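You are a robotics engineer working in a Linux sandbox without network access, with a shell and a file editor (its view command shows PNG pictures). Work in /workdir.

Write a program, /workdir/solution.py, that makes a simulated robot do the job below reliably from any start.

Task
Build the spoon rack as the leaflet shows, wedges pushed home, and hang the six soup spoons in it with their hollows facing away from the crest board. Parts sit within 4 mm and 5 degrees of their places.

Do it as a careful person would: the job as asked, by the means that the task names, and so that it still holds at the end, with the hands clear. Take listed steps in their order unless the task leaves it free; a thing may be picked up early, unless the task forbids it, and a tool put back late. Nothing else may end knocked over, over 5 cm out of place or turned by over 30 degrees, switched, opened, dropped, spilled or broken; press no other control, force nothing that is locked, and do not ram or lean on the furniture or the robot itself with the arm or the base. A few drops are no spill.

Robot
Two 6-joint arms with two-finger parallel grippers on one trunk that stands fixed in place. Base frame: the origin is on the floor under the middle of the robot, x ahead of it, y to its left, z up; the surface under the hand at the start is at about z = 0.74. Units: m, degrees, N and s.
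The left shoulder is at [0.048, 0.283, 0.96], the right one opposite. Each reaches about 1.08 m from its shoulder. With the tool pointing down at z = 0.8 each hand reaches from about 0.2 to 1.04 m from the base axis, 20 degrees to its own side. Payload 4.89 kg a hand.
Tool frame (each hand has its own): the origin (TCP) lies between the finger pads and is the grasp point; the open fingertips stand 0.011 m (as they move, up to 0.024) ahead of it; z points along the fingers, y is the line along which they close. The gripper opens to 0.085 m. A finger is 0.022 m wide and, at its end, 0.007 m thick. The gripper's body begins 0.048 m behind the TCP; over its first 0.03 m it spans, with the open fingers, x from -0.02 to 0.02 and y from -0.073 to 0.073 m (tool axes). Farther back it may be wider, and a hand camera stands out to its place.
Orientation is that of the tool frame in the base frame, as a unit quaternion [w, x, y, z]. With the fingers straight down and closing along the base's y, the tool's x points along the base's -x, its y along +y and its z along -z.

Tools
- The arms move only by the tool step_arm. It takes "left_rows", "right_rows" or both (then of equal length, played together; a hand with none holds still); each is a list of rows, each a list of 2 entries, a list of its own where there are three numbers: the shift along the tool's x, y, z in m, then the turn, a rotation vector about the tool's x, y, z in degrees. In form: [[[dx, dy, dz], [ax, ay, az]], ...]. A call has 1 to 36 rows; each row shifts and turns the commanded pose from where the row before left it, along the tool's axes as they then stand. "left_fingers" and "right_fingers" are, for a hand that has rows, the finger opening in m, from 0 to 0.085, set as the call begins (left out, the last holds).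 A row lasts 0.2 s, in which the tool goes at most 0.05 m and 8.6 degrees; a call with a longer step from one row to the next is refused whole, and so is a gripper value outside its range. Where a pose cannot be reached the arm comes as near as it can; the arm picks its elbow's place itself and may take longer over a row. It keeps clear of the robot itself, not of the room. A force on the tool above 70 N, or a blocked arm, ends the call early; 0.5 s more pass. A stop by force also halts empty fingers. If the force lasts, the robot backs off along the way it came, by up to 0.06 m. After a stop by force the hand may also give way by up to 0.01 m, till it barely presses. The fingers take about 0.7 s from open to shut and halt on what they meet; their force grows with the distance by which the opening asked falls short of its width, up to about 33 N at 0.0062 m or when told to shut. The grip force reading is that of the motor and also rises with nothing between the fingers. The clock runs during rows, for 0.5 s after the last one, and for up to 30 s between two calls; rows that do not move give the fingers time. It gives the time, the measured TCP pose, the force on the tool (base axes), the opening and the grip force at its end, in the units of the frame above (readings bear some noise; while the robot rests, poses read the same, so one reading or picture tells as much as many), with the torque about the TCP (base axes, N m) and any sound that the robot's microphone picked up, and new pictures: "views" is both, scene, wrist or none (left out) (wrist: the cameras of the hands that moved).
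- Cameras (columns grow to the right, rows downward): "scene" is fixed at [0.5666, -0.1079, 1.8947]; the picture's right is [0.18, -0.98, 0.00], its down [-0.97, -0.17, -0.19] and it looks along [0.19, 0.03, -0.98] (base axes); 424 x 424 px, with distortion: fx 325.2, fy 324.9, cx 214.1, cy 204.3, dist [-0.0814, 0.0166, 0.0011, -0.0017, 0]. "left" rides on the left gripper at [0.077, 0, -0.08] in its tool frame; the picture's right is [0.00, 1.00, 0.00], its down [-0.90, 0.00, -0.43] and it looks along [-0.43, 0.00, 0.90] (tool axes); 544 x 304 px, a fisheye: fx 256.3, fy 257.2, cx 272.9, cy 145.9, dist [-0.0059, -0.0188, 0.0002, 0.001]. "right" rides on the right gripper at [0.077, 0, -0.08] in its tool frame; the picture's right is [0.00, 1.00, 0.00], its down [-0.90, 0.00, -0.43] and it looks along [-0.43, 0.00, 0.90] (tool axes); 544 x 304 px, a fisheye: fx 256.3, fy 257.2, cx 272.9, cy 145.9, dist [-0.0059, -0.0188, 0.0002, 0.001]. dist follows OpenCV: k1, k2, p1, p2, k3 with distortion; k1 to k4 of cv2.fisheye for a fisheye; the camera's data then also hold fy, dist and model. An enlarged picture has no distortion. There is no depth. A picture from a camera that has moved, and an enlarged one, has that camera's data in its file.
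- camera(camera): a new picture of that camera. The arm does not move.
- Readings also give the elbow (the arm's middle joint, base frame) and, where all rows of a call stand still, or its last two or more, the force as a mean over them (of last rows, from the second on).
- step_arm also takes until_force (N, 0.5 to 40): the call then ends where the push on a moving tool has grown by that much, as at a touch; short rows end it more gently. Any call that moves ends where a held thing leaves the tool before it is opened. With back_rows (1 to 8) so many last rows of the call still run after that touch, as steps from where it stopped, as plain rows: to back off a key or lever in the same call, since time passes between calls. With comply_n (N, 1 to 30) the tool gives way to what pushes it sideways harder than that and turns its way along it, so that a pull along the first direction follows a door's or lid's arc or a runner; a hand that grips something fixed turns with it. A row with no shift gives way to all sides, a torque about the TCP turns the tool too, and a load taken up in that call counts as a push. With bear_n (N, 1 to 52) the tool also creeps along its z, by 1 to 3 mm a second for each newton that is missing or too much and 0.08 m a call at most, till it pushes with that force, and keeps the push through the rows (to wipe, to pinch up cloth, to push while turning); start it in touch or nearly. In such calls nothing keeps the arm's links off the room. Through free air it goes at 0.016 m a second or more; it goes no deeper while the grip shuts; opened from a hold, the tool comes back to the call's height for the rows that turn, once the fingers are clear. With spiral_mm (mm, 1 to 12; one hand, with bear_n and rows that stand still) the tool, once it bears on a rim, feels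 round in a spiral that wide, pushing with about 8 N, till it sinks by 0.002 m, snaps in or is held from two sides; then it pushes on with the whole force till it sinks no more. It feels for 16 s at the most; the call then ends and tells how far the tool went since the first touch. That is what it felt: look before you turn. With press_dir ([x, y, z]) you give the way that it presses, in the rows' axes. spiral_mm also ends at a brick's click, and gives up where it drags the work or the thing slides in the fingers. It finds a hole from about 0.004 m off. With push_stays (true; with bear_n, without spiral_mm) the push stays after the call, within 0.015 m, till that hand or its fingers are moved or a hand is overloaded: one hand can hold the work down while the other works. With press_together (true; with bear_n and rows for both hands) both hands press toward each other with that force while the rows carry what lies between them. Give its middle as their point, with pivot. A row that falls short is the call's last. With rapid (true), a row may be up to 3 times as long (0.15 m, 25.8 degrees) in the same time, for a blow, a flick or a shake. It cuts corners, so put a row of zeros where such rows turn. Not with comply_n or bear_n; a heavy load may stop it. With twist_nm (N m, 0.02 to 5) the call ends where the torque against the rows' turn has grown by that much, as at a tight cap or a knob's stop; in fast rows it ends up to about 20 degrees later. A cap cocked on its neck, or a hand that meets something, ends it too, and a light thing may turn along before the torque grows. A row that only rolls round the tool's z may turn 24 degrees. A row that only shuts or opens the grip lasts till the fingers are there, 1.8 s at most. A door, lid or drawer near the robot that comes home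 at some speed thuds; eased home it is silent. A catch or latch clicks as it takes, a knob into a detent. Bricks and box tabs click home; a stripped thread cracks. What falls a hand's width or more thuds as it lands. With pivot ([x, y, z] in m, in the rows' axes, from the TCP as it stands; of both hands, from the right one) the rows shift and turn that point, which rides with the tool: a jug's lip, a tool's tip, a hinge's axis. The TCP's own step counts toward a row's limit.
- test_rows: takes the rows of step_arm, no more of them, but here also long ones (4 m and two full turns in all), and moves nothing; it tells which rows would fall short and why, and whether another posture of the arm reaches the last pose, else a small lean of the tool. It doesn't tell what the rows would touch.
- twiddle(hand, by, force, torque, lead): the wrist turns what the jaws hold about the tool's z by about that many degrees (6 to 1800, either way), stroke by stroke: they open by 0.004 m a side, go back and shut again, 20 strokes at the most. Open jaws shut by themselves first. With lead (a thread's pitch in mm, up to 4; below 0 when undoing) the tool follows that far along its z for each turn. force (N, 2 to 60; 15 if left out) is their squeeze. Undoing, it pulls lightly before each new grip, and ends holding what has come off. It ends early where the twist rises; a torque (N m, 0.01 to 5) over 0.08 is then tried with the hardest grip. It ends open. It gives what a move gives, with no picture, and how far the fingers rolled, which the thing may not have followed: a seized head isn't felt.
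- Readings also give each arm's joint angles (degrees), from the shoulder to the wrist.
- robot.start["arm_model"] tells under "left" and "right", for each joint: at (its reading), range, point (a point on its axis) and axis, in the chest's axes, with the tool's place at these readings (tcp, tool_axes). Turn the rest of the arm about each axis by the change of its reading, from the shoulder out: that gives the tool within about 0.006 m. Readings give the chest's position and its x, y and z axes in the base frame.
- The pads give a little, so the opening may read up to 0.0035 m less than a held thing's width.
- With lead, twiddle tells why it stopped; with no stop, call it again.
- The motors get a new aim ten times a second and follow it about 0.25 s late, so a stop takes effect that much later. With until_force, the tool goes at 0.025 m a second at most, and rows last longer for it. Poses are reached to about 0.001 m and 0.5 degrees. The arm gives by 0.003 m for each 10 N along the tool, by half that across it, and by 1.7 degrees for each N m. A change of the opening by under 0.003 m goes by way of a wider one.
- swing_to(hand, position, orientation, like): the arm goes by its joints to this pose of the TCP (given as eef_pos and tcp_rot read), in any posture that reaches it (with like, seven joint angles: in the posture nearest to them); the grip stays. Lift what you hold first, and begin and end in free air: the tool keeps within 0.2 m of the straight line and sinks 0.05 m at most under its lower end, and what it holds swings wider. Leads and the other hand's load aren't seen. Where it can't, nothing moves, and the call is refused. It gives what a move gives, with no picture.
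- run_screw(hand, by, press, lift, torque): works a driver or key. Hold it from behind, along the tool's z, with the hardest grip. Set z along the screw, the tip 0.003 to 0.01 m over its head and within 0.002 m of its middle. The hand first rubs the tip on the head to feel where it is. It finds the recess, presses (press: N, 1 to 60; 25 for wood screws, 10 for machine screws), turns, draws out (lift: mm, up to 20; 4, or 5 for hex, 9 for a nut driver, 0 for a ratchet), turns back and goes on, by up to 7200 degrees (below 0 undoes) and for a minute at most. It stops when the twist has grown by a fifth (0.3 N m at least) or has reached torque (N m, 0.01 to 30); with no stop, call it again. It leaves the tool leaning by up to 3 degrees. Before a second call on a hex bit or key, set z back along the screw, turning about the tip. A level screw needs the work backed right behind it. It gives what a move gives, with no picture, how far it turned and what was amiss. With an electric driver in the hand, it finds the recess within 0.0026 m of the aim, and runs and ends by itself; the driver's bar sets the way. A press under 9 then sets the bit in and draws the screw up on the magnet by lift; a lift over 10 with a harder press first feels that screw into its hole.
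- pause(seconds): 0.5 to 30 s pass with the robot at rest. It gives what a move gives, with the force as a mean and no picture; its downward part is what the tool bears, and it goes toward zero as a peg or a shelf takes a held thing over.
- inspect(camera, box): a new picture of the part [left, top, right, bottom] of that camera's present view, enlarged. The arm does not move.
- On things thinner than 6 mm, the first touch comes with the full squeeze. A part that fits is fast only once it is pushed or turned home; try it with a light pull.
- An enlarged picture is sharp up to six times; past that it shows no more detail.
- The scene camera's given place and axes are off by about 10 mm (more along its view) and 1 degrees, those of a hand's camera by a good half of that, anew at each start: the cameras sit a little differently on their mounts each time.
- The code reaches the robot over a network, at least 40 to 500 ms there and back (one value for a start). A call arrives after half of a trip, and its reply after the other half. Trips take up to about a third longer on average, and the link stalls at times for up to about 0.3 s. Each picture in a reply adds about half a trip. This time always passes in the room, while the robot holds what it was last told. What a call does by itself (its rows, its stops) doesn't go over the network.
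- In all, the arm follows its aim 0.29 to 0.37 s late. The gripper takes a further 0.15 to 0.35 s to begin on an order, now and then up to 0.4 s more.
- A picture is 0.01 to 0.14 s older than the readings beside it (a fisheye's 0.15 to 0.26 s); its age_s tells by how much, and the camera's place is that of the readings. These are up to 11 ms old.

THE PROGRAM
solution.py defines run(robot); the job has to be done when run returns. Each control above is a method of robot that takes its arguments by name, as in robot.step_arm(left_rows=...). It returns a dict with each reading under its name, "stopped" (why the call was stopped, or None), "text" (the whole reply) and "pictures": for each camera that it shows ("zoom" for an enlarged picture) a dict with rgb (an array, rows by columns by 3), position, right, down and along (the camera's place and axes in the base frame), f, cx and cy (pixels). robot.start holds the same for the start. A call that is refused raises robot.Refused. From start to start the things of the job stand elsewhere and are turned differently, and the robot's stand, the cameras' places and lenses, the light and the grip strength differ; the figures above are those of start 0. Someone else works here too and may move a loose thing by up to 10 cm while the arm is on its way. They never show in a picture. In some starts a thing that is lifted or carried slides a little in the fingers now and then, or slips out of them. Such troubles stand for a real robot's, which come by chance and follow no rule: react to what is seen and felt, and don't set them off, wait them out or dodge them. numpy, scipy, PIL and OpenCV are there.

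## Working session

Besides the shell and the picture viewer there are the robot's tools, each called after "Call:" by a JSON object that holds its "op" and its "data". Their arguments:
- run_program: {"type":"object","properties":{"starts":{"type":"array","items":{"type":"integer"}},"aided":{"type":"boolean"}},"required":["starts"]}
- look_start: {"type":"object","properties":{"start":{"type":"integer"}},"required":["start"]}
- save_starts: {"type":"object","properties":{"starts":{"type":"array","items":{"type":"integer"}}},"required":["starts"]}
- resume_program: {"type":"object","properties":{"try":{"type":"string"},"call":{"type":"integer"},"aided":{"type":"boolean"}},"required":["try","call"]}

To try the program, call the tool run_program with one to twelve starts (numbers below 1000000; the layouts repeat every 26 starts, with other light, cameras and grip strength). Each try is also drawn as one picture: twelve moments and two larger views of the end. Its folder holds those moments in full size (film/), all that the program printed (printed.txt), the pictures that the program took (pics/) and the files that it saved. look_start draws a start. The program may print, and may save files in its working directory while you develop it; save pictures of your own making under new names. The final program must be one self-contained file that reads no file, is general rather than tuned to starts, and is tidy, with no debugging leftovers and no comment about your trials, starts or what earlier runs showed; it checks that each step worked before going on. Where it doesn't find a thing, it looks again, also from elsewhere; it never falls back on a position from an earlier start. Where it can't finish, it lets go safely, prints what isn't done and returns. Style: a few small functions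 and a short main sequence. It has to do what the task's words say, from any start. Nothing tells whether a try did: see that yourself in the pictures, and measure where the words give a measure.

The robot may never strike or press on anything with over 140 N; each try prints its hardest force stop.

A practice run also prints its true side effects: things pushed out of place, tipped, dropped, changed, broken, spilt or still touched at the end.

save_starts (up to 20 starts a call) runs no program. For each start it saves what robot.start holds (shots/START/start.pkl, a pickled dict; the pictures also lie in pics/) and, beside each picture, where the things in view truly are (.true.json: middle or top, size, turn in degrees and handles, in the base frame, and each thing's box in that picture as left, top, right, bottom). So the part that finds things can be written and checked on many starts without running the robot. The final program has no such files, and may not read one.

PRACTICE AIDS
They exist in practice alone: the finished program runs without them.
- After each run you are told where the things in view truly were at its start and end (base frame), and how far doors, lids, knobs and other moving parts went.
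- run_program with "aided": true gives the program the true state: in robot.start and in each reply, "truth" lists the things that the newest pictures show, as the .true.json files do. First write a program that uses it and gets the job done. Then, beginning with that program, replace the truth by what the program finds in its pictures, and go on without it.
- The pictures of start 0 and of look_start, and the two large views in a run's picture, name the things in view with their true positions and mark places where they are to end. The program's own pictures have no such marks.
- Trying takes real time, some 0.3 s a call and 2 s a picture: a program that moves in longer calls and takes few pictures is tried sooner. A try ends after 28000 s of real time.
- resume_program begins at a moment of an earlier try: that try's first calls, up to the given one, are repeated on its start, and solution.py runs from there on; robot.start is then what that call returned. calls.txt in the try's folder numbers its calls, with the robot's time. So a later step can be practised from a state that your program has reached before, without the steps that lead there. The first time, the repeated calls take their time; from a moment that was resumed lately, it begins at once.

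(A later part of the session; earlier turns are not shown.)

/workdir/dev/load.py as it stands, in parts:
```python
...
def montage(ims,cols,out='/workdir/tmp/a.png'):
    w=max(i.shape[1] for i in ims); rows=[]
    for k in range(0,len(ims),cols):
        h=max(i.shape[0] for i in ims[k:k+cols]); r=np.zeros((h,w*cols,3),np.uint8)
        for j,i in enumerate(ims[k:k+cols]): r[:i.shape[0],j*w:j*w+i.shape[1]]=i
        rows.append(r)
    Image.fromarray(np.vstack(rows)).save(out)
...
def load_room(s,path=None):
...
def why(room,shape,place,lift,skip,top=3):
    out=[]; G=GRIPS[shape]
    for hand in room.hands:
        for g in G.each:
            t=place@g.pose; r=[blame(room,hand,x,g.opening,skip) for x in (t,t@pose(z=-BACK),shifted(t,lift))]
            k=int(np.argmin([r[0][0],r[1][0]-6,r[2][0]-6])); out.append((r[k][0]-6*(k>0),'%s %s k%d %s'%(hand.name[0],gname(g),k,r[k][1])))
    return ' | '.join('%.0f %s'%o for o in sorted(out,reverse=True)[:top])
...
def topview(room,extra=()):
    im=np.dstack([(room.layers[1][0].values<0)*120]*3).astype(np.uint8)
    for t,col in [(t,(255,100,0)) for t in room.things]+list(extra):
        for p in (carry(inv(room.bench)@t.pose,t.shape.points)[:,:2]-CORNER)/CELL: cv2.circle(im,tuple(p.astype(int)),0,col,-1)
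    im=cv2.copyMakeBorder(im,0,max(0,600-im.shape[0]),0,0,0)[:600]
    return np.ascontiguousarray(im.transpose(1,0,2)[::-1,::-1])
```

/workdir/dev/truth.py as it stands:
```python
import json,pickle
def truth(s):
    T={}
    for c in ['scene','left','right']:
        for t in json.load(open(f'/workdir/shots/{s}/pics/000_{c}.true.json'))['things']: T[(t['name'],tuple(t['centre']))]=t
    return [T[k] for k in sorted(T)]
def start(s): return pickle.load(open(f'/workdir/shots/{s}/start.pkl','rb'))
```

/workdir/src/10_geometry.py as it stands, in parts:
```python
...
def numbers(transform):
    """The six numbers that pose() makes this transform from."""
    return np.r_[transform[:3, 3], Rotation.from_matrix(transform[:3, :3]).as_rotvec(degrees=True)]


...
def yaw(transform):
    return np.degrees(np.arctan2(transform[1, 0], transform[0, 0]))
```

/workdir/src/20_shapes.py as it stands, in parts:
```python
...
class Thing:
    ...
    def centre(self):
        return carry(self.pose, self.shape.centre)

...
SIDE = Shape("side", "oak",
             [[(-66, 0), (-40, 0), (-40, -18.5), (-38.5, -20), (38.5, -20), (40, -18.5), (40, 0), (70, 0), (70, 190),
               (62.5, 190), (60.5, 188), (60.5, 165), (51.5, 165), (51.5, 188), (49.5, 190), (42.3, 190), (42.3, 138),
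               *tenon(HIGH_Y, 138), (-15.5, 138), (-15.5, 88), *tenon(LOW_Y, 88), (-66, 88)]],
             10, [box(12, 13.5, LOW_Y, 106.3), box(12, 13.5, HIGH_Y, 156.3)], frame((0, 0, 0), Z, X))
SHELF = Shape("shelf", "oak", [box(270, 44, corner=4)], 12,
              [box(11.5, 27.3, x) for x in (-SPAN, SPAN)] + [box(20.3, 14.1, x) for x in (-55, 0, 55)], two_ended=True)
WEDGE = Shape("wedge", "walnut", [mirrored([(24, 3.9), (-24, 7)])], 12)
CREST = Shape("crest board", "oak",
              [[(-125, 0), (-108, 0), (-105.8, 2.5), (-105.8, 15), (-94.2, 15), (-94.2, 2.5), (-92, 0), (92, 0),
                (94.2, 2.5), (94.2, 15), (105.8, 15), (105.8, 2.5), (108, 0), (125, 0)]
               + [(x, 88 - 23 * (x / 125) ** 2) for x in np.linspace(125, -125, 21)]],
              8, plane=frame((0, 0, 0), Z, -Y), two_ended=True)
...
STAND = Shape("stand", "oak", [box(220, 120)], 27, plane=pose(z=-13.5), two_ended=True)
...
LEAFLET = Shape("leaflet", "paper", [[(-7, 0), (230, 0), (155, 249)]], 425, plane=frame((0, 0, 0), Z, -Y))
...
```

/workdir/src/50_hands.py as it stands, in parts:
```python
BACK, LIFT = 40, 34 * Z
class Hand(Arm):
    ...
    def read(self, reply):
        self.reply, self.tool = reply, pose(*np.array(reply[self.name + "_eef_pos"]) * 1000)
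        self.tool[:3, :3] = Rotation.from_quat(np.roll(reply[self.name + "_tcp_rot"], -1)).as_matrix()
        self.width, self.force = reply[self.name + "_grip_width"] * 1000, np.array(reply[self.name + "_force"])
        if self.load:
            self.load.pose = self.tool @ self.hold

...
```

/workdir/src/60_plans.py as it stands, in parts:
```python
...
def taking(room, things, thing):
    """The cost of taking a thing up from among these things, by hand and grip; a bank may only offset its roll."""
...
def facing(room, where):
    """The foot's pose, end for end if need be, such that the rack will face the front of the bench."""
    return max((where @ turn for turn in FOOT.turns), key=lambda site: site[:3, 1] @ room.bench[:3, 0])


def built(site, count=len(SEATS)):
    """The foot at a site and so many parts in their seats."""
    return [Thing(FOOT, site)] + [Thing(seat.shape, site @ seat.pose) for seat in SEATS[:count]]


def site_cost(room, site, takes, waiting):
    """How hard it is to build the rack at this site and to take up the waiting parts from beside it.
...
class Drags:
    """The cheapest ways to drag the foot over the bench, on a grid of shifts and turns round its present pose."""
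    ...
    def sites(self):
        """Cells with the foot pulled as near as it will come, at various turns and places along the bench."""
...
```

View /workdir/runs/019_start41/film.png

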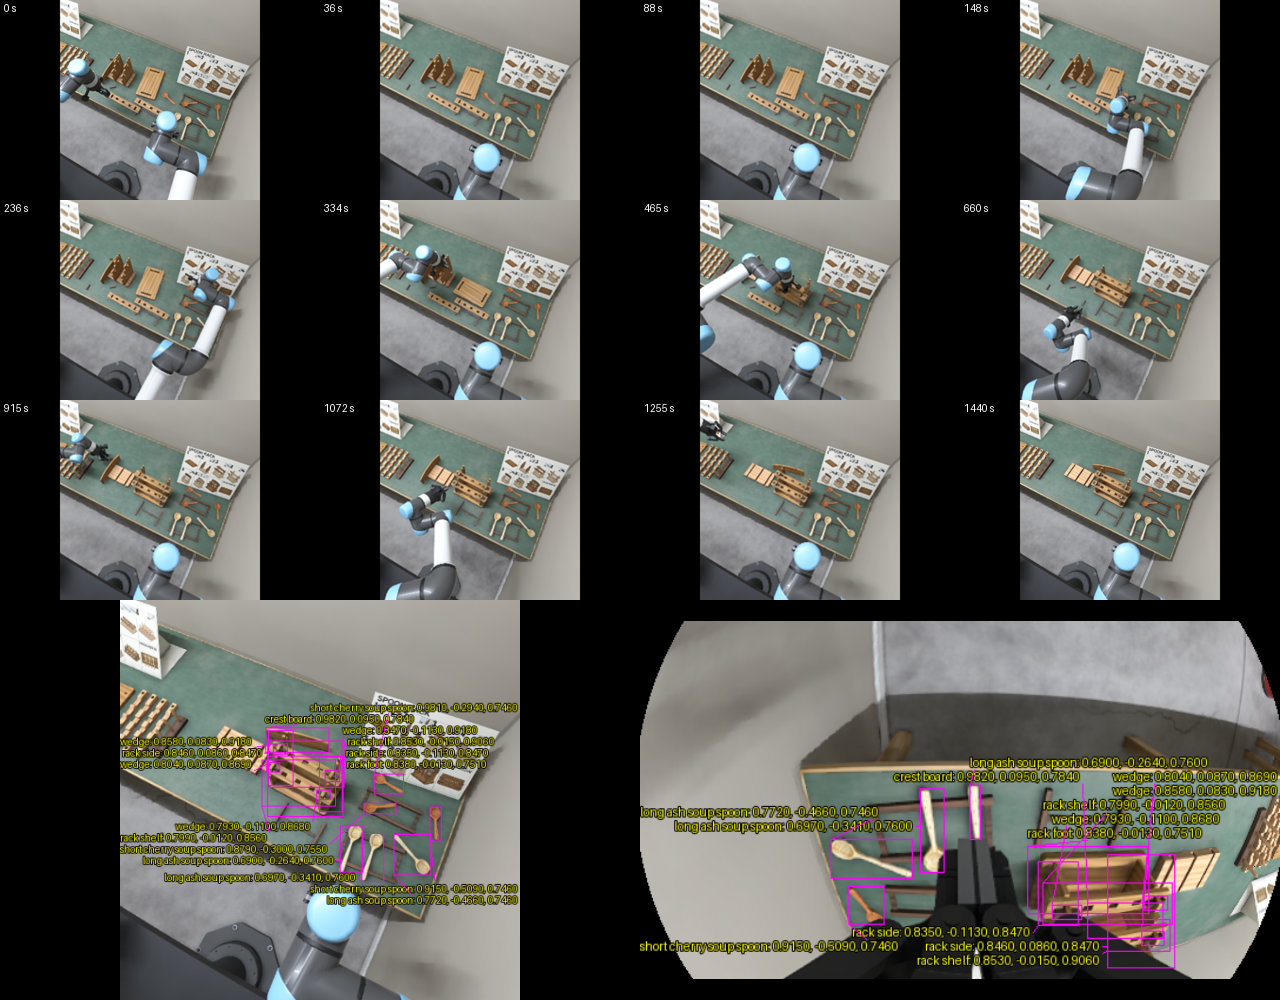

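```bash
cd /workdir; grep -n -A40 "fill 8" runs/019_start41/log.txt | head -48 | cut -c1-260; echo; grep -B3 -h "slipped" runs/019_start*/log.txt | cut -c1-230
```

```text
692:== fill 8 the crest board #375 cpu323
693- - locate crest board [853.8 359.  791. ] #375 cpu323
694-     r #376 t1081 n20   at [ 472.7 -284.8 1115.4] err [ 1.2  1.2 -1.4] 0.3 F [ 0.6 -0.2 -0.5] w0.0   
695-     l #377 t1084 n10   at [816.8 390.8 944.9] err [-1.  -0.8  0.3] 0.3 F [-0.4 -0.2 -0.4] w0.0   
696-     l #379 t1088 n10   at [872.7 460.3 915.1] err [-1.2  0.2  0.3] 0.2 F [ 0.5  0.1 -0.5] w0.0   
697-   fit stand+ [112, 113] sup 0.86 seen 665 [-0.6 -0.1 -0.  -0.  -0.   0. ]  
698-   fit crest board [112, 113] sup 0.91 seen 343 [-0.  -0.1 -0.5 -0.1  0.1  0. ] TRUE-belief [0.3 0.4 0.5] yaw 0.3 tilt 0/0 
699- - grasp crest board left w8 at[-30   0  41] lean50 tw0 bank0 cam[-1.  0.] cost 1.3 to seat #380 cpu324
700-     l #381 t1097 n33 open 32.0  at [774.8 361.5 828. ] err [ 0.1  0.  -0.3] 0.1 F [-0.4  0.   0.4] w32.2   
701-   fit crest board [114] sup 0.86 seen 80 [ 1.8 -0.5 -0.2 -0.  -0.  -0.4] TRUE-belief [-1.4  1.   0.7] yaw 0.7 tilt 0/0 
702-     l #383 t1101 n7  {'until_force': 5} at [794.2 361.1 811.2] err [ 0.2  0.8 -0.9] 0.0 F [-0.3  0.  -0.1] w32.2   
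703-     l #384 t1103 n5  {'until_force': 5} at [804.6 360.6 802.6] err [-0.1  0.6 -0.5] 0.0 F [-0.1  0.6 -0.3] w32.2   
704-     l #385 t1104 n1 open 0.0  at [804.7 360.8 802.6] err [-0.   0.8 -0.5] 0.0 F [ 0.5 -0.3 -0.9] w8.0   
705-     l #386 t1106 n6   at [805.1 360.8 836.1] err [ 0.4  0.8 -1. ] 0.1 F [-0.6 -0.5 -0.6] w8.0   
706- - insert  #386 cpu325
707-     carry z [86, 91, 94, 103, 99, 108, 117, 124, 148, 268, 336, 297]
708-     l #388 t1129 n1 open 32.0  at [974.7 123.4 892.3] err [-0.1 -0.1  0.4] 0.2 F [ 0.   0.  -0.6] w31.8   
709-     l #388 t1129 n36  {'until_force': 2.5} at [974.7 123.4 892.3] err [-0.1 -0.1  0.4] 0.2 F [ 0.   0.  -0.6] w31.8   
710-!! TROUBLE the crest board slipped out of the left hand
711-== review  #388 cpu326
712-     l #389 t1134 n18   at [ 482.8  508.4 1119.2] err [-0.6 -1.3  2.4] 0.2 F [ 0.5  0.  -0.1] w31.8   
713-     r #390 t1137 n8   at [ 786.6 -399.  1054.8] err [ 0.7 -0.8 -2.5] 0.4 F [-0.2  0.6 -0.5] w0.0   
714-     r #392 t1140 n3   at [ 809.7 -298.  1059.2] err [ 0.1  1.7 -0.3] 0.3 F [-0.3  0.7  0.1] w0.0   
715-     r #394 t1143 n4   at [ 823.6 -175.3 1061.5] err [1.1 0.6 2. ] 0.4 F [-0.5  0.1  0.3] w0.0   
716-     r #396 t1146 n5   at [ 778.    14.5 1051.1] err [ 0.3  0.2 -1.7] 0.2 F [0.2 0.  0.1] w0.0   
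717-     r #398 t1149 n4   at [ 787.2  120.  1053. ] err [-0.7 -0.2  0.2] 0.4 F [-0.1 -0.1  0.7] w0.0   
718-     r #400 t1153 n8   at [ 786.9  239.3 1043.8] err [ 1.5 -1.2  1.3] 0.4 F [0.1 0.  0.9] w0.0   
719-     r #402 t1156 n3   at [735.8 323.3 998.9] err [ 0.1 -1.   0.1] 0.3 F [ 0.   0.1 -1.1] w0.0   
720-  found lo[ 770 -467  747] lo[ 697 -341  759] lo[ 690 -263  760] sh[ 978 -294  751] sh[ 878 -300  755] sh[ 914 -508  750] sp[ 888 -341  743] sp[ 700 -341  743]
721-== build  #403 cpu356
722- - verify side #403 cpu356
723-     r #404 t1188 n15   at [801.5 -99.7 973.5] err [-0.9  0.5  1.8] 0.3 F [-0.4  0.1  0.1] w0.0   
724-   fit foot+ [122] sup 0.83 seen 867 [-0.5  0.6 -0.   0.  -0.  -0.1] TRUE-belief [-0.8  0.5 -0. ] yaw 0.2 tilt 0/0 
725-     r #406 t1193 n10   at [ 740.  -128.7  934.4] err [-0.7  0.2  0.2] 0.0 F [-0.4  0.4 -0.4] w0.0   
726-   fit foot+ [122, 123] sup 0.80 seen 1625 [-0.1 -0.1 -0.  -0.   0.  -0.1] TRUE-belief [-0.7  0.4 -0. ] yaw 0.2 tilt 0/0 
727-   fit side [122, 123] sup 0.82 seen 387 [-0.2  0.   0.1 -0.1  0.1  0. ] TRUE-belief [-0.   0.2 -0.1] yaw 0.2 tilt 0/0 
728-   fit side [122, 123] sup 0.84 seen 387 [-0.2 -0.  -5.8 -0.   0.1  0. ] TRUE-belief [-0.   0.2 -0.2] yaw 0.2 tilt 0/0 
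729-   fit side [122, 123] sup 0.57 seen 438 [-0.7  0.6 -1.8  0.1  0.3 -0.1] TRUE-belief [ -0.6  -0.3 -10.2] yaw 0.4 tilt 0/0 
730-   fit side [122, 123] sup 0.53 seen 482 [-0.6  0.3 -4.   0.3  0.3 -0.1] TRUE-belief [ -0.3  -0.1 -14. ] yaw 0.4 tilt 0/0 
731-  TRUE rack: si[100.    2.2  85. ] y0 t0 si[-99.3   2.8  85. ] y0 t0
732- - verify side #407 cpu358
--
780:== fill 8 the crest board #409 cpu366
781- - locate crest board [854.  359.1 790.5] #409 cpu366
782-     r #410 t1213 n24   at [ 471.2 -284.8 1117.6] err [-0.3  1.2  0.8] 0.3 F [ 0.  -0.1 -0.4] w0.0   
783-     l #411 t1216 n10   at [817.8 392.3 945.8] err [-0.1  0.7  1.7] 0.4 F [-0.2  0.  -0.8] w31.8   
784-     l #413 t1220 n10   at [872.9 460.  913.3] err [-1.2 -0.1 -1. ] 0.2 F [-0.6  0.  -0.2] w31.8   
785-   fit stand+ [125, 126] sup 0.50 seen 680 [-0.1  0.1  0.   0.   0.  -0. ]  

     r #207 t617 n1 open 0.0  at [ 681.  -165.4  778.9] err [ 0.9 -0.5 -0.9] 0.1 F [-0.4 -0.8  0.3] w44.0   
     r #209 t621 n1 open 58.0  at [ 681.3 -164.3  808.4] err [0.  0.  0.2] 0.0 F [ 0.6 -0.3 -0.3] w58.5   
     r #209 t621 n6   at [ 681.3 -164.3  808.4] err [0.  0.  0.2] 0.0 F [ 0.6 -0.3 -0.3] w58.5   
!! TROUBLE the shelf slipped out of the right hand
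--
     carry z [39, 40, 43, 50, 60, 81, 114, 129, 142, 161, 175, 183, 187]
     l #319 t898 n1 open 29.0  at [890.3 254.2 920.9] err [-0.5  2.4  0. ] 0.3 F [-0.4  0.6 -0.2] w28.7   
     l #319 t898 n26   at [890.3 254.2 920.9] err [-0.5  2.4  0. ] 0.3 F [-0.4  0.6 -0.2] w28.7   
!! TROUBLE the wedge slipped out of the left hand
--
     l #307 t831 n1 open 0.0  at [860.3 405.7 768.7] err [ 0.8 -0.1  0.1] 0.2 F [ 0.   0.  -1.3] w14.4   
     l #309 t835 n1 open 29.0  at [859.8 405.4 802.1] err [ 0.3 -0.4 -0.5] 0.2 F [ 0.   0.  -0.8] w28.8   
     l #309 t835 n6   at [859.8 405.4 802.1] err [ 0.3 -0.4 -0.5] 0.2 F [ 0.   0.  -0.8] w28.8   
!! TROUBLE the wedge slipped out of the left hand
--
     l #578 t1617 n1 open 0.0  at [714.5  64.1 766.5] err [-0.5 -0.5  0.8] 0.4 F [ 0.1 -1.   0.4] w24.2   
     l #580 t1621 n1 open 39.0  at [714.6  65.6 800.6] err [-0.4  1.   0.9] 0.4 F [ 0.3 -0.1  0.5] w38.8   
     l #580 t1621 n6   at [714.6  65.6 800.6] err [-0.4  1.   0.9] 0.4 F [ 0.3 -0.1  0.5] w38.8   
!! TROUBLE the short cherry spoon slipped out of the left hand
--
     carry z [68, 85, 101, 120, 142, 159, 174, 190, 205, 202, 192, 184, 179]
     r #101 t314 n1 open 58.0  at [742.3   9.4 935.7] err [-0.5  0.  -0.1] 0.1 F [-0.5  0.4 -0.4] w58.9   
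     r #101 t314 n13   at [742.3   9.4 935.7] err [-0.5  0.  -0.1] 0.1 F [-0.5  0.4 -0.4] w58.9   
!! TROUBLE the shelf slipped out of the right hand
--
     carry z [55, 58, 62, 66, 70, 74, 71, 66, 62, 57, 52, 49, 45, 42, 39]
     r #702 t1980 n1 open 24.0  at [ 726.  -277.3  837. ] err [ 0.6 -1.1  2.7] 0.2 F [ 0.4 -0.3 -0.6] w23.7   
     r #702 t1980 n15   at [ 726.  -277.3  837. ] err [ 0.6 -1.1  2.7] 0.2 F [ 0.4 -0.3 -0.6] w23.7   
!! TROUBLE the short cherry spoon slipped out of the right hand
--
     carry z [86, 91, 94, 103, 99, 108, 117, 124, 148, 268, 336, 297]
     l #388 t1129 n1 open 32.0  at [974.7 123.4 892.3] err [-0.1 -0.1  0.4] 0.2 F [ 0.   0.  -0.6] w31.8   
     l #388 t1129 n36  {'until_force': 2.5} at [974.7 123.4 892.3] err [-0.1 -0.1  0.4] 0.2 F [ 0.   0.  -0.6] w31.8   
!! TROUBLE the crest board slipped out of the left hand
```

```bash
cd /workdir; grep -A60 "fill 8" runs/019_start36/log.txt | head -120 | cut -c1-200
```

```text
== fill 8 the crest board #453 cpu411
 - locate crest board [879.4 314.3 791. ] #453 cpu411
     r #454 t1339 n12   at [ 470.7 -288.9 1117.8] err [-0.8 -2.9  1. ] 0.4 F [-0.2 -0.5 -1.2] w0.0   
     l #455 t1341 n10   at [844.7 349.2 943.6] err [ 1.4  2.3 -1. ] 0.4 F [-0.3 -0.3 -0.3] w0.0   
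     l #457 t1346 n10   at [899.3 415.1 915.6] err [-0.2 -0.3  0.8] 0.1 F [ 0.3 -0.5  0.6] w0.0   
   fit stand+ [135, 136] sup 0.85 seen 635 [-0.6 -0.3  0.   0.  -0.  -0. ]  
   fit crest board [135, 136] sup 0.88 seen 343 [-0.1 -0.1 -0.1 -0.3 -0.   0. ] TRUE-belief [-0.1  0.2  0.1] yaw -0.4 tilt 0/0 
 - grasp crest board left w8 at[-30   0  41] lean50 tw0 bank0 cam[-1.  0.] cost 1.6 to seat #458 cpu412
     l #459 t1355 n33 open 32.0  at [801.3 308.8 829. ] err [ 1.1 -0.2  0.4] 0.2 F [-0.7  0.9  0.1] w31.9   
   fit crest board [137] sup 0.85 seen 83 [ 1.4  0.1 -0.4  0.2 -0.2 -0.1] TRUE-belief [-1.5  0.   0.6] yaw -0.2 tilt 0/0 
     l #461 t1359 n7  {'until_force': 5} at [819.7 310.2 813. ] err [ 0.2 -0.4  1.3] 0.2 F [-0.3  0.9 -0.9] w31.9   
     l #462 t1360 n1  {'until_force': 5} at [819.8 310.3 812. ] err [-0.  -0.4  1.1] 0.4 F [ 0.  -0.2 -0.6] w31.9   
     l #463 t1362 n5  {'until_force': 5} at [830.8 311.5 802.2] err [0.3 0.  0.3] 0.3 F [ 0.1  0.6 -0.1] w31.9   
     l #464 t1364 n1 open 0.0  at [830.6 311.5 802.5] err [0.1 0.  0.6] 0.4 F [0.  0.7 1. ] w8.0   
     l #465 t1366 n6   at [830.  311.3 836.9] err [-0.5 -0.2  1. ] 0.3 F [ 0.3 -0.6 -0.8] w8.0   
 - insert  #465 cpu413
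     carry z [84, 89, 104, 102, 106, 119, 125, 127, 130, 228, 356, 308, 284]
     l #467 t1402 n37  {'until_force': 2.5} at [ 904.8    3.2 1037.6] err [ 1.9 -1.3  1.9] 0.1 F [ 0.2  0.2 -1.7] w8.0   
 - peck 0 0 #467 cpu413
   fit foot+ [138] sup 0.85 seen 261 [-0.4 -0.3 -0.   0.   0.   0. ] TRUE-belief [ 0.6 -0.1  0. ] yaw -0.3 tilt 0/0 
     l #469 t1405 n6  {'until_force': 5} at [ 901.6    6.6 1013.8] err [-0.1  0.7  0.2] 0.5 F [ 0.3 -0.2 -0.9] w8.0   
     l #470 t1406 n1  {'until_force': 5} at [ 902.4    4.8 1014.5] err [0.  0.1 0.3] 0.3 F [ 0.6  1.  -1.2] w8.0   
     carry z [261, 259, 258, 256, 255, 254, 252, 251, 249, 248]
     l #471 t1410 n10  {'until_force': 5} at [ 902.9    5.  1002.2] err [0.5 0.3 0.1] 0.9 F [ 0.3 -0.1  0.7] w8.0 stopped in row 10 (left hand): the force on the tool changed by as muc  
     l #472 t1411 n4   at [ 901.9    4.9 1020.9] err [-0.5  0.2  0.2] 0.4 F [ 1.3 -1.1 -0.2] w8.0   
 - regrip  #472 cpu414
     l #473 t1413 n6   at [ 900.4    3.9 1055.4] err [-2.  -0.8  0.7] 0.3 F [ 0.   0.7 -1. ] w8.0   
     l #474 t1415 n2   at [ 902.3    4.5 1062.8] err [-0.3 -0.3 -0.3] 0.3 F [-0.5 -0.9 -1.4] w8.0   
     carry z [263, 253, 243, 234, 224, 214, 204, 194, 185, 175, 165]
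     l #476 t1421 n42  {'until_force': 2.5} at [ 903.     4.9 1002.8] err [0.6 0.3 0.2] 0.4 F [ 0.3  0.  -0.5] w8.0 stopped in row 27 (left hand): the force on the tool changed by as muc  
     l #477 t1423 n1 open 13.0  at [ 902.7    5.8 1003. ] err [0.3 1.2 0.4] 0.1 F [-0.4 -0.4  0. ] w13.4   
   fit foot+ [139] sup 0.73 seen 379 [ 0.3  0.3 -0.   0.   0.  -0.4] TRUE-belief [0.3 0.2 0. ] yaw 0.2 tilt 0/0 
   fit crest board [139] sup 0.23 seen 35 [-14.8  -0.1  -0.   -0.5  -0.    0. ] TRUE-belief [  0.5 -11.2  15. ] yaw -0.3 tilt 0/0 
   fit crest board [139] sup 0.81 seen 39 [-1.9  1.7  0.  -0.1  0.  -0. ] TRUE-belief [-0.9  1.8 -0. ] yaw -0.3 tilt 0/0 
   fit crest board [139] sup 0.76 seen 29 [-2.4  1.5  0.   0.3  0.  -0. ] TRUE-belief [ -0.8   1.3 -25. ] yaw -0.3 tilt 0/0 
     l #479 t1427 n6  {'until_force': 5} at [903.6   5.9 983.6] err [-0.5  0.5  1. ] 0.4 F [-0.5 -0.2 -0.4] w13.4   
     l #480 t1428 n1  {'until_force': 5} at [903.6   5.9 983.7] err [-1.   0.   1.4] 0.5 F [ 0.4  0.3 -0.5] w13.4   
     l #481 t1429 n1  {'until_force': 5} at [904.6   6.6 983.4] err [-0.5  0.3  1.5] 0.1 F [ 0.  -0.6 -0.2] w13.4   
     l #482 t1430 n1 open 0.0  at [904.5   6.7 983.6] err [-0.6  0.4  1.7] 0.2 F [-0.7  0.8  0.6] w8.0   
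     l #483 t1432 n3   at [904.5   5.7 995.4] err [-0.6 -0.6  1.5] 0.2 F [-1.1  0.3 -1.1] w8.0   
 - peck 0 0 #483 cpu415
   fit foot+ [140] sup 0.74 seen 282 [ 0.3  0.3 -0.   0.   0.  -0.1] TRUE-belief [0.  0.6 0. ] yaw 0.3 tilt 0/0 
     l #485 t1436 n6  {'until_force': 5} at [ 903.7    4.  1015.6] err [-0.4 -0.3  1.5] 0.4 F [-0.9  0.5 -1. ] w8.0   
     carry z [260, 258, 257, 256, 254, 253, 251, 250, 249, 247]
     l #486 t1437 n10  {'until_force': 5} at [ 903.8    3.6 1015.2] err [-0.3 -0.7  1.1] 0.3 F [-1.1 -0.2  0.5] w8.0 stopped in row 4 (left hand): the force on the tool changed by as much  
     l #487 t1438 n2   at [ 903.8    3.7 1022.6] err [-0.3 -0.6  0.5] 0.4 F [ 0.7  0.2 -0.5] w8.0   
 - peck 3 0 #487 cpu415
   fit foot+ [141] sup 0.84 seen 278 [-1.1  0.  -0.   0.  -0.   0.3] TRUE-belief [-0.  -0.5  0. ] yaw 0.0 tilt 0/0 
     l #489 t1441 n2  {'until_force': 5} at [ 904.3    2.2 1016.8] err [ 0.6 -0.4  1.8] 0.4 F [ 0.2  0.2 -1. ] w8.0   
     l #490 t1442 n1  {'until_force': 5} at [ 904.1    2.9 1016.3] err [1.1 0.3 2.1] 0.5 F [-0.3  0.5 -1.2] w8.0   
     l #491 t1444 n1  {'until_force': 5} at [ 902.7    1.6 1016. ] err [ 0.1 -0.5  2.3] 0.8 F [ 2.2  0.5 -0.1] w8.0   
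     l #492 t1445 n1  {'until_force': 5} at [ 903.1    2.1 1015.9] err [ 0.1 -0.3  2.4] 0.4 F [ 0.2 -0.4  0.4] w8.0   
     carry z [259, 257, 256, 255, 253, 252, 250, 249, 248, 246]
     l #493 t1446 n10  {'until_force': 5} at [ 903.5    2.8 1015.3] err [0.5 0.4 1.8] 0.6 F [-0.6  0.2 -0.1] w8.0 stopped in row 5 (left hand): the force on the tool changed by as much  
     l #494 t1448 n2   at [ 904.1    2.4 1022. ] err [1.1 0.  0.5] 0.2 F [-0.8  0.3 -2.2] w8.0   
 - peck -3 0 #494 cpu416
   fit foot+ [142] sup 0.80 seen 276 [ 0.2 -0.2 -0.   0.   0.   0.1] TRUE-belief [ 0.2 -0.3  0. ] yaw -0.1 tilt 0/0 
     l #496 t1451 n3  {'until_force': 5} at [ 903.3    7.6 1017.1] err [ 1.  -0.5  2. ] 0.3 F [ 0.8 -0.6 -1.1] w8.0   
     l #497 t1452 n1  {'until_force': 5} at [ 903.     8.7 1016. ] err [0.7 0.3 1.9] 0.3 F [ 1.3 -0.2 -0.8] w8.0   
     l #498 t1453 n1  {'until_force': 5} at [ 903.3    8.4 1015.2] err [0.9 0.5 1.4] 0.4 F [ 0.2 -0.9  0.3] w8.0   
     carry z [259, 258, 257, 255, 254, 252, 251, 250, 248, 247]
--
== fill 8 the crest board #562 cpu425
 - insert  #562 cpu425
     r #563 t1563 n17   at [ 473.1 -287.8 1120.6] err [ 1.6 -1.8  3.8] 0.3 F [-0.4  0.  -0.8] w0.0   
     carry z [309, 231, 166, 164, 169, 170, 169, 166, 166, 207, 291, 339, 298]
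     l #565 t1604 n39  {'until_force': 2.5} at [ 914.7   24.5 1046.7] err [-1.4 -0.2  2.7] 0.5 F [ 0.1  0.7 -0.5] w8.0 stopped in row 3 (left hand): the force on the tool changed by as much  
 - regrip  #565 cpu425
     l #566 t1607 n6   at [ 914.1   26.2 1080. ] err [-1.3  1.6  0.7] 0.4 F [ 0.2 -1.1 -1. ] w8.0   
     l #567 t1608 n3   at [ 904.1    8.8 1065.5] err [-1.   1.4  2.4] 0.4 F [ 0.2  0.3 -0.7] w8.0   
     l #568 t1609 n1  {'until_force': 5} at [ 905.3    6.9 1062.2] err [-0.3  0.2  0.3] 0.4 F [-0.2 -0.6 -1.5] w8.0   
     l #569 t1610 n1  {'until_force': 5} at [ 904.9    7.8 1063.5] err [-0.6  0.7  1. ] 0.4 F [ 0.3 -0.4 -1.2] w8.0   
     carry z [262, 253, 243, 233, 223, 213, 204, 194, 184, 174, 164]
     l #571 t1615 n42  {'until_force': 2.5} at [ 904.4    7.2 1023.7] err [-1.1  0.1 -0.1] 0.4 F [ 0.1 -0.7 -0.8] w8.0 stopped in row 18 (left hand): the force on the tool changed by as muc  
     l #572 t1617 n1 open 13.0  at [ 904.8    8.2 1024.3] err [-0.7  1.1  0.5] 0.5 F [-0.6 -0.4  0.1] w13.3   
   fit foot+ [158] sup 0.81 seen 322 [-0.8  0.  -0.   0.   0.  -0. ] TRUE-belief [ 0.1 -0.6  0. ] yaw -0.1 tilt 0/0 
   fit crest board [158] sup 0.68 seen 65 [ 2.6  0.4 -0.   0.   0.  -0. ] TRUE-belief [ 0.   2.6 -0. ] yaw -0.1 tilt 0/0 
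   fit crest board [158] sup 0.30 seen 66 [15.   0.6 -0.  -0.2 -0.  -0. ] TRUE-belief [  0.3  15.  -15. ] yaw -0.1 tilt 0/0 
   fit crest board [158] sup 0.34 seen 41 [ 8.7 -0.5  0.   0.4  0.   0. ] TRUE-belief [  1.2   8.7 -40. ] yaw -0.1 tilt 0/0 
     l #574 t1622 n15  {'until_force': 5} at [907.    3.9 968.6] err [0.5 0.1 1. ] 0.4 F [ 0.   1.  -0.8] w13.3   
     l #575 t1624 n1  {'until_force': 5} at [906.5   4.7 968.6] err [1.  0.2 1.4] 0.5 F [-0.6  0.9  0.4] w13.3   
     l #576 t1625 n1  {'until_force': 5} at [905.3   5.2 967.7] err [0.4 0.6 0.8] 0.4 F [ 0.  -0.2 -0.9] w13.3   
     l #577 t1626 n1 open 0.0  at [905.3   5.2 967.8] err [0.4 0.6 0.9] 0.2 F [-0.6  1.6  1. ] w7.7   
     l #578 t1628 n3   at [904.7   5.  980.3] err [-0.2  0.4  1.4] 0.3 F [ 0.8 -0.7 -1.2] w7.7   
 - peck 0 0 #578 cpu426
   fit foot+ [159] sup 0.72 seen 296 [ 1.   0.1 -0.   0.   0.   0.1] TRUE-belief [0.1 0.5 0. ] yaw -0.2 tilt 0/0 
     carry z [231, 234, 238, 242, 246, 250, 254, 257, 261]
     l #580 t1632 n9  {'until_force': 5} at [ 905.7    8.5 1014.2] err [0.3 1.3 0.9] 0.3 F [0.2 0.6 0.1] w7.7   
     l #581 t1633 n1  {'until_force': 5} at [ 905.1    7.8 1014.6] err [0.1 1.2 0.8] 0.2 F [ 0.7 -0.1 -1.2] w7.7   
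     carry z [260, 259, 257, 256, 255, 253, 252, 250, 249, 248]
     l #582 t1636 n10  {'until_force': 5} at [905.2   7.5 999.7] err [ 0.2  0.9 -0.1] 0.2 F [ 0.  -0.9 -1.7] w7.7   
     carry z [246, 244, 242, 240, 238, 236, 234, 232, 230, 228, 226, 224, 222, 220, 218, 217, 215, 213, 211]
     l #583 t1640 n19  {'until_force': 10} at [905.    7.2 967.8] err [-0.1  0.6  4.9] 0.2 F [ 0.2 -0.1  7.3] w7.7   
     l #584 t1643 n1 open 18.0  at [905.    7.2 967.8] err [-0.1  0.6  4.9] 0.2 F [ 0.   0.3 -0.4] w18.3   
     l #585 t1644 n4   at [905.3  36.9 987.5] err [-0.6 -0.2 -1.2] 0.1 F [-0.1  0.2  0.4] w18.3   
 - verify crest board #586 cpu427
     l #587 t1653 n28   at [ 886.9  -10.4 1079. ] err [-1.6  0.  -1.9] 0.2 F [-0.6  1.   0.5] w18.3   
   fit foot+ [160, 161] sup 0.80 seen 1158 [-0.5 -0.1 -0.   0.   0.   0. ] TRUE-belief [ 0.2 -0.1  0. ] yaw -0.2 tilt 0/0 
   fit crest board [160, 161] sup 0.85 seen 314 [ 0.6  0.  -0.3 -0.   0.2  0. ] TRUE-belief [0.4 1.2 0.3] yaw -0.2 tilt 0/0 
   fit crest board [160, 161] sup 0.81 seen 315 [-0.2  0.2 -5.1 -0.1  0.   0.1] TRUE-belief [ 0.2  0.5 -0.9] yaw -0.3 tilt 0/0 
   fit crest board [160, 161] sup 0.71 seen 307 [-1.   1.2 -2.6 -0.5  0.1  0.4] TRUE-belief [-0.9 -0.3 -9.5] yaw -0.6 tilt 0/0 
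   fit crest board [160, 161] sup 0.67 seen 315 [-1.4  1.6 -6.9 -0.6 -1.5  0.6] TRUE-belief [ -1.2  -0.7 -11.2] yaw -0.8 tilt 0/2 
  TRUE rack: bo[ -1.  56. 194.] y0 t0
== fill 9 a long spoon #588 cpu430
 - locate long ash spoon [ 710.5 -298.1  760.3] #588 cpu435
     l #589 t1668 n26   at [ 484.6  510.9 1120.1] err [1.2 1.2 3.3] 0.3 F [0.4 0.6 0.2] w18.3   
     r #590 t1670 n8   at [ 712.6 -294.9  880.2] err [ 4.  -1.3  1.3] 0.1 F [0.7 0.  1. ] w0.0   
     r #592 t1674 n9   at [ 758.5 -326.8  866.7] err [-1.8 -2.   2. ] 0.3 F [ 0.1 -1.   0.5] w0.0   
   fit spoon rest+ [162, 163] sup 0.66 seen 651 [-1.1  0.2  0.  -0.   0.   0.2]  
   fit long ash spoon [162, 163] sup 0.67 seen 276 [ 0.7  0.4 -0.5 -1.7 -0.   0. ] TRUE-belief [-0.8  0.4  0.2] yaw -0.4 tilt 0/1 roll -1 afloat -0.6
   fit long ash spoon [162, 163] sup 0.69 seen 277 [ 0.6  0.4 -0.4 -1.3  0.1 -0. ] TRUE-belief [-0.9  0.5  0.1] yaw -0.3 tilt 0/1 roll -1 afloat -0.6
   fit long ash spoon [162, 163] sup 0.73 seen 276 [  0.9   0.1  -0.6 -23.3   0.    0. ] TRUE-belief [-0.7  0.4  0.2] yaw -0.4 tilt 0/1 roll -1 afloat -0.7
   fit long ash spoon [162, 163] sup 0.71 seen 271 [ 0.9  0.5 -0.7 19.5 -0.3  0.1] TRUE-belief [-0.7  0.2  0.6] yaw -0.6 tilt 0/3 roll -3 afloat -1.0
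   fit long ash spoon [162, 163] sup 0.56 seen 259 [ 0.8  1.1  2.  -8.4  0.2  0.1] TRUE-belief [-0.8 -0.6 -2.5] yaw -0.5 tilt 0/36 roll 36 afloat -3.2
   fit long ash spoon [162, 163] sup 0.58 seen 270 [ 0.7  1.1  0.1  5.8 -0.9 -0.1] TRUE-belief [-0.7  0.9  0.4] yaw -0.9 tilt 0/38 roll -38 afloat -6.6
   fit long ash spoon [162, 163] sup 0.72 seen 273 [-0.1 -0.  -0.   0.  -0.   0.1] TRUE-belief [-0.6  0.4  0. ] yaw -0.4 tilt 0/0 roll -0 afloat -0.0
 - grasp long ash spoon right w25 at[46  0 -5] lean0 tw0 bank0 cam[ 1. -0.] cost 0.0 to seat #593 cpu440
     r #594 t1683 n10 open 41.0  at [ 724.6 -299.7  820.2] err [ 0.1 -0.1  1.7] 0.3 F [-0.1  0.7  0. ] w41.6   
   fit long ash spoon [164] sup 0.71 seen 154 [ 0.7 -0.2  0.1  0.1  0.9  0. ] TRUE-belief [ 0.1  0.2 -0.1] yaw -0.5 tilt 0/1 roll 0 afloat -0.8
   fit long ash spoon [162, 163, 164] sup 0.70 seen 430 [-0.1 -0.  -0.1 -0.8  0.6 -0.1] TRUE-belief [-0.6  0.4  0.1] yaw -0.3 tilt 0/1 roll -1 afloat -0.8
```

```bash
cd /workdir; export OMP_NUM_THREADS=1 OPENBLAS_NUM_THREADS=1; ls runs/019_start33/*.pkl runs/019_start29/*.pkl; grep -E "^==| - grasp|!!|found" runs/019_start33/log.txt | head -30 | cut -c1-220; cat > tmp/g1.py <<'E'
exec(open('/workdir/dev/load.py').read())
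ims=[]
for s,path in ((7,'019_start33/room.pkl'),(7,sorted(glob.glob('/workdir/runs/019_start33/room_review*'))[1][14:]),(3,'019_start29/room.pkl')):
    room=load_room(s,'/workdir/runs/'+path); ims.append(topview(room))
    w=max([t for t in room.things if t.shape is WEDGE and not t.seat],key=lambda t:t.centre[0]); print(path,numbers(w.pose))
    if w.centre[0]>1000: print(taking(room,room.things,w).min(), why(room,WEDGE,w.pose,LIFT,[w],4))
montage(ims,2)
E
python tmp/g1.py
```

```text
runs/019_start29/log.pkl
runs/019_start29/room.pkl
runs/019_start29/room_review214.pkl
runs/019_start29/room_review368.pkl
runs/019_start29/room_review398.pkl
runs/019_start29/room_review470.pkl
runs/019_start29/room_review491.pkl
runs/019_start29/room_review632.pkl
runs/019_start29/room_review803.pkl
runs/019_start29/room_review845.pkl
runs/019_start29/room_review881.pkl
runs/019_start29/room_review914.pkl
runs/019_start33/log.pkl
runs/019_start33/room.pkl
runs/019_start33/room_review222.pkl
runs/019_start33/room_review360.pkl
runs/019_start33/room_review387.pkl
runs/019_start33/room_review415.pkl
runs/019_start33/room_review442.pkl
== place_foot  #55 cpu86
 - grasp wedge left w48 at[ 0  0 -5] lean0 tw0 bank0 cam[0. 1.] cost 5.6 to [700.1 163.2 108.4] #60 cpu109
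 - grasp foot right w20 at[115   1  -3] lean16 tw0 bank0 cam[ 0. -1.] cost 0.1 to [889.4  -3.4 -86.5] #75 cpu111
 - grasp foot right w20 at[115   1  -3] lean16 tw0 bank0 cam[ 0. -1.] cost 0.1 to [894.2  -2.9 -84.4] #96 cpu131
== build  #112 cpu147
== fill 0 a side #112 cpu147
 - grasp side left w10 at[  0  23 122] lean40 tw0 bank0 cam[ 0. -1.] cost 0.5 to seat #117 cpu149
== fill 1 a side #134 cpu152
 - grasp side left w10 at[  0  17 119] lean10 tw0 bank0 cam[ 0. -1.] cost 0.0 to seat #138 cpu153
== fill 2 the lower shelf #155 cpu156
 - grasp shelf left w44 at[ 0  0 -3] lean10 tw0 bank0 cam[-1.  0.] cost 0.1 to seat #159 cpu159
== fill 3 the upper shelf #177 cpu163
 - grasp shelf left w44 at[-5  0  2] lean40 tw0 bank0 cam[-1.  0.] cost 0.5 to seat #181 cpu164
== review  #207 cpu180
  found lo[ 743 -261  760] lo[ 743 -339  761] lo[ 744 -417  761] sh[ 926 -243  762] sh[ 937 -347  760] sh[ 797 -519  749] sp[ 927 -322  743] sp[ 747 -337  743] we[927 410 746] we[1065   81  747] we[699 162 746] we[772 22
== build  #222 cpu216
== fill 4 a wedge #227 cpu222
 - grasp wedge right w13 at[-12   0   4] lean50 tw0 bank0 cam[ 1. -0.] cost 1.4 to seat #232 cpu229
== fill 5 a wedge #256 cpu233
 - grasp wedge left w13 at[-20   0  -4] lean0 tw0 bank0 cam[ 1. -0.] cost 3.0 to [700.8 263.7 110.1] #261 cpu242
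 - grasp wedge left w13 at[-12   0   4] lean50 tw0 bank0 cam[-1.  0.] cost 0.8 to seat #276 cpu246
== fill 6 a wedge #297 cpu249
 - grasp wedge left w10 at[12  0 -5] lean0 tw0 bank0 cam[-1.  0.] cost 4.1 to [746.5 263.3 100.8] #301 cpu255
 - grasp wedge right w13 at[-15   0   3] lean40 tw0 bank0 cam[-1.  0.] cost 0.6 to seat #316 cpu259
== fill 7 a wedge #340 cpu263
!! TROUBLE no grip brings the wedge nearer to its place
== review  #345 cpu268
  found lo[ 744 -417  760] lo[ 744 -339  760] lo[ 743 -261  760] sh[ 938 -347  760] sh[ 927 -243  761] sh[ 797 -520  750] sp[ 928 -321  743] sp[ 748 -339  743] we[1067   81  746]
== build  #360 cpu305
== fill 7 a wedge #366 cpu316
019_start33/room.pkl [1066.01   81.68  746.06   -0.07   -0.03 -126.46]
inf -39 l w10 at[6 0 3] lean45 tw57 b0 k0 side3 ball13(r46) sl9 | -40 l w10 at[2 0 5] lean60 tw57 b0 k2 side2 ball11(r46) sl18 | -41 l w48 at[0 6 3] lean45 tw24 b0 k2 side3 ball14(r46) sl12 | -41 l w10 at[4 0 4] lean52 tw57 b0 k2 side2 ball11(r46) sl17
019_start33/room_review360.pkl [1066.74   81.06  746.39   -0.06   -0.08 -126.76]
inf -11 l w48 at[0 6 3] lean45 tw0 b0 k1 side2 ball61(r14) sl25 | -11 l w48 at[0 6 3] lean45 tw0 b0 k1 side2 ball40(r14) sl15 | -26 l w48 at[0 6 3] lean45 tw8 b0 k1 shelf7 ball65(r46) sl8 | -26 l w48 at[0 6 3] lean45 tw8 b0 k1 shelf7 ball65(r46) sl28
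019_start29/room.pkl [1064.6    81.14  745.87   -0.     -0.09 -110.9 ]
inf -44 l w48 at[0 8 4] lean52 tw8 b0 k2 side2 ball13(r46) sl6 | -44 l w48 at[0 8 4] lean52 tw8 b0 k2 side2 ball13(r46) sl18 | -45 l w48 at[ 0 10  5] lean60 tw8 b0 k1 side2 ball14(r46) sl4 | -45 l w48 at[ 0 10  5] lean60 tw8 b0 k1 side2 ball14(r46) sl26
```

View /workdir/tmp/a.png

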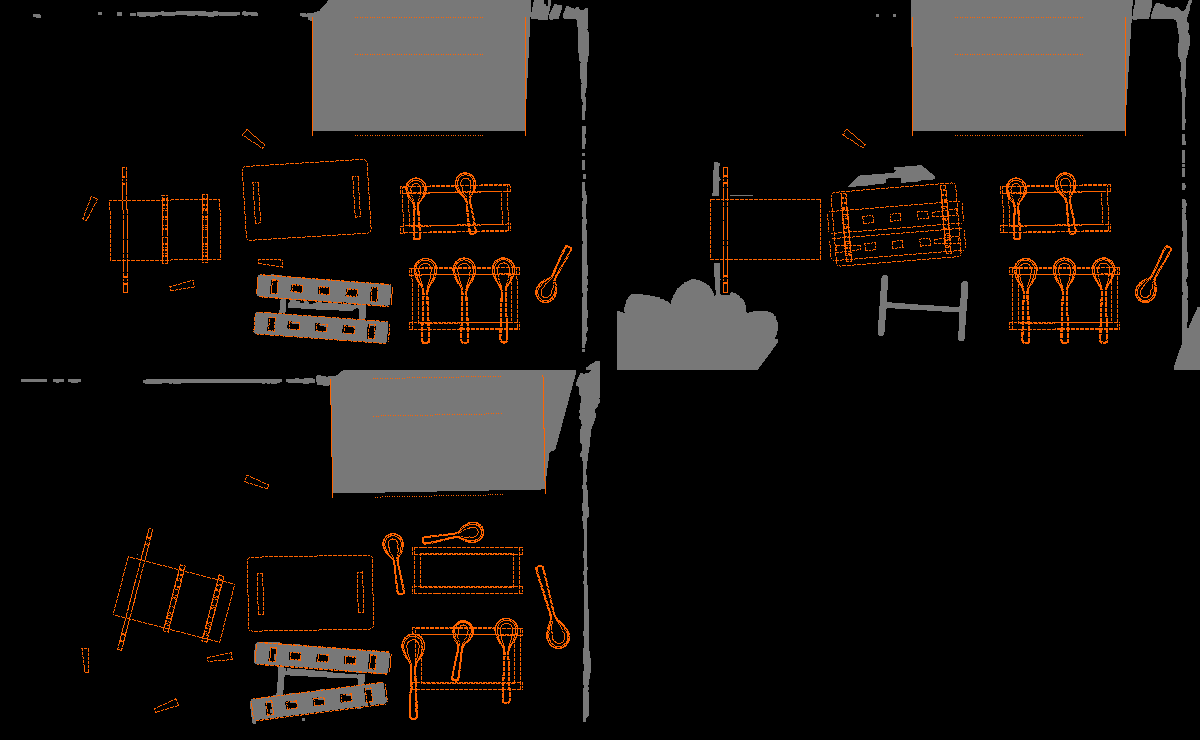

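```bash
cd /workdir; export OMP_NUM_THREADS=1 OPENBLAS_NUM_THREADS=1; cat > tmp/g2.py <<'E'
exec(open('/workdir/dev/load.py').read())
room=load_room(7,'/workdir/runs/019_start33/room.pkl')
w=max([t for t in room.things if t.shape is WEDGE and not t.seat],key=lambda t:t.centre[0])
takes = {shape: np.max([taking(room, room.things, thing) for thing in room.things if thing.shape is shape], 0) for shape in (SIDE, CREST)}
waiting = [thing for thing in room.things if thing.shape is SHELF or thing.shape is WEDGE and np.isinf(taking(room, room.things, thing).min())]
print([t.centre for t in waiting])
t0=time.time(); D=Drags(room); S=D.sites(); print(time.time()-t0,len(S))
around=[thing for thing in room.things if thing.shape in (STAND, LEAFLET, CREST)]
R=[]
for c in S:
    site=facing(room,D.places[c]); R.append((site_cost(room,site,takes,waiting),site_cost(room,site,takes,[]),taking(room,built(site,4)+around,w).min(),D.costs[c]/10,*site[:2,3],yaw(site)))
R=np.array(R); print(time.time()-t0)
print(R[np.argsort(R[:,0]+R[:,3])[:8]]); F=R[np.isfinite(R[:,2])]; print(F[np.argsort(F[:,0])[:12]])
E
python tmp/g2.py
```

```text
[array([763.74, -59.18, 760.11]), array([689.43, -53.66, 760.23]), array([1066.01,   81.68,  746.06])]
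2.5866901874542236 107
19.385255575180054
[[150.12   6.12    inf   1.73 889.37  -3.42 -86.53]
 [149.65   5.65    inf   2.26 889.37   6.58 -86.53]
 [151.06   7.06    inf   1.77 889.37 -23.42 -86.53]
 [154.52  10.52    inf   1.77 889.37 -43.42 -86.53]
 [156.34  12.34    inf   1.77 889.37 -63.42 -86.53]
 [157.1   13.09    inf   2.42 881.37   6.58 -90.53]
 [160.92  16.92    inf   2.42 881.37 -13.42 -90.53]
 [163.86  19.86    inf   1.6  897.37  -3.42 -82.53]]
[[   inf    inf   5.93   2.52 873.37 -63.42 -94.53]
 [   inf    inf   6.15   1.93 881.37 -63.42 -98.53]]
```

```bash
cd /workdir; grep -E " - grasp short|fingers did not" runs/019_start29/log.txt | cut -c1-200; grep -A14 " - grasp short cherry spoon right w1" runs/019_start29/log.txt | head -64 | cut -c1-220
```

```text
 - grasp short cherry spoon right w25 at[33  0 -3] lean10 tw0 bank0 cam[1. 0.] cost 30.5 to [ 689.4  253.8 -117.8] #42 cpu95
!! TROUBLE the fingers did not get hold of the wedge
 - grasp short cherry spoon right w25 at[33  0 -3] lean10 tw0 bank0 cam[ 1. -0.] cost 0.0 to seat #730 cpu585
 - grasp short cherry spoon left w25 at[33  0 -3] lean10 tw0 bank0 cam[ 1. -0.] cost 0.1 to seat #755 cpu592
 - grasp short cherry spoon right w24 at[33  0 -3] lean12 tw57 bank0 cam[1. 0.] cost 10.3 to [698.5  97.8 114.8] #780 cpu604
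!! TROUBLE the fingers did not get hold of the short cherry spoon
 - grasp short cherry spoon right w24 at[33  0 -3] lean12 tw57 bank0 cam[-1.  0.] cost 11.7 to [698.5  97.8 114.8] #820 cpu652
!! TROUBLE the fingers did not get hold of the short cherry spoon
 - grasp short cherry spoon right w24 at[35  0 -3] lean12 tw57 bank0 cam[ 1. -0.] cost 12.1 to [698.5  97.8 114.8] #856 cpu699
!! TROUBLE the fingers did not get hold of the short cherry spoon
 - grasp short cherry spoon right w24 at[35  0 -3] lean12 tw57 bank0 cam[-1.  0.] cost 11.0 to [698.5  97.8 114.8] #891 cpu739
!! TROUBLE the fingers did not get hold of the short cherry spoon
```

```bash
cd /workdir; cat tmp/v.py
```

```text
# v.py run cols scale idx...   (overlay of believed poses at the time of the picture)
exec(open('/workdir/dev/load.py').read())
V=logged(sys.argv[1]); ims=[]
for i in sys.argv[4:]:
    raw=i.endswith('r'); v=V[int(i.rstrip('r'))]
    im=draw(v,[] if raw else v.things,scale=float(sys.argv[3])); cv2.putText(im,i,(5,20),0,.7,(255,0,0),2); ims.append(im)
montage(ims,int(sys.argv[2]))
```

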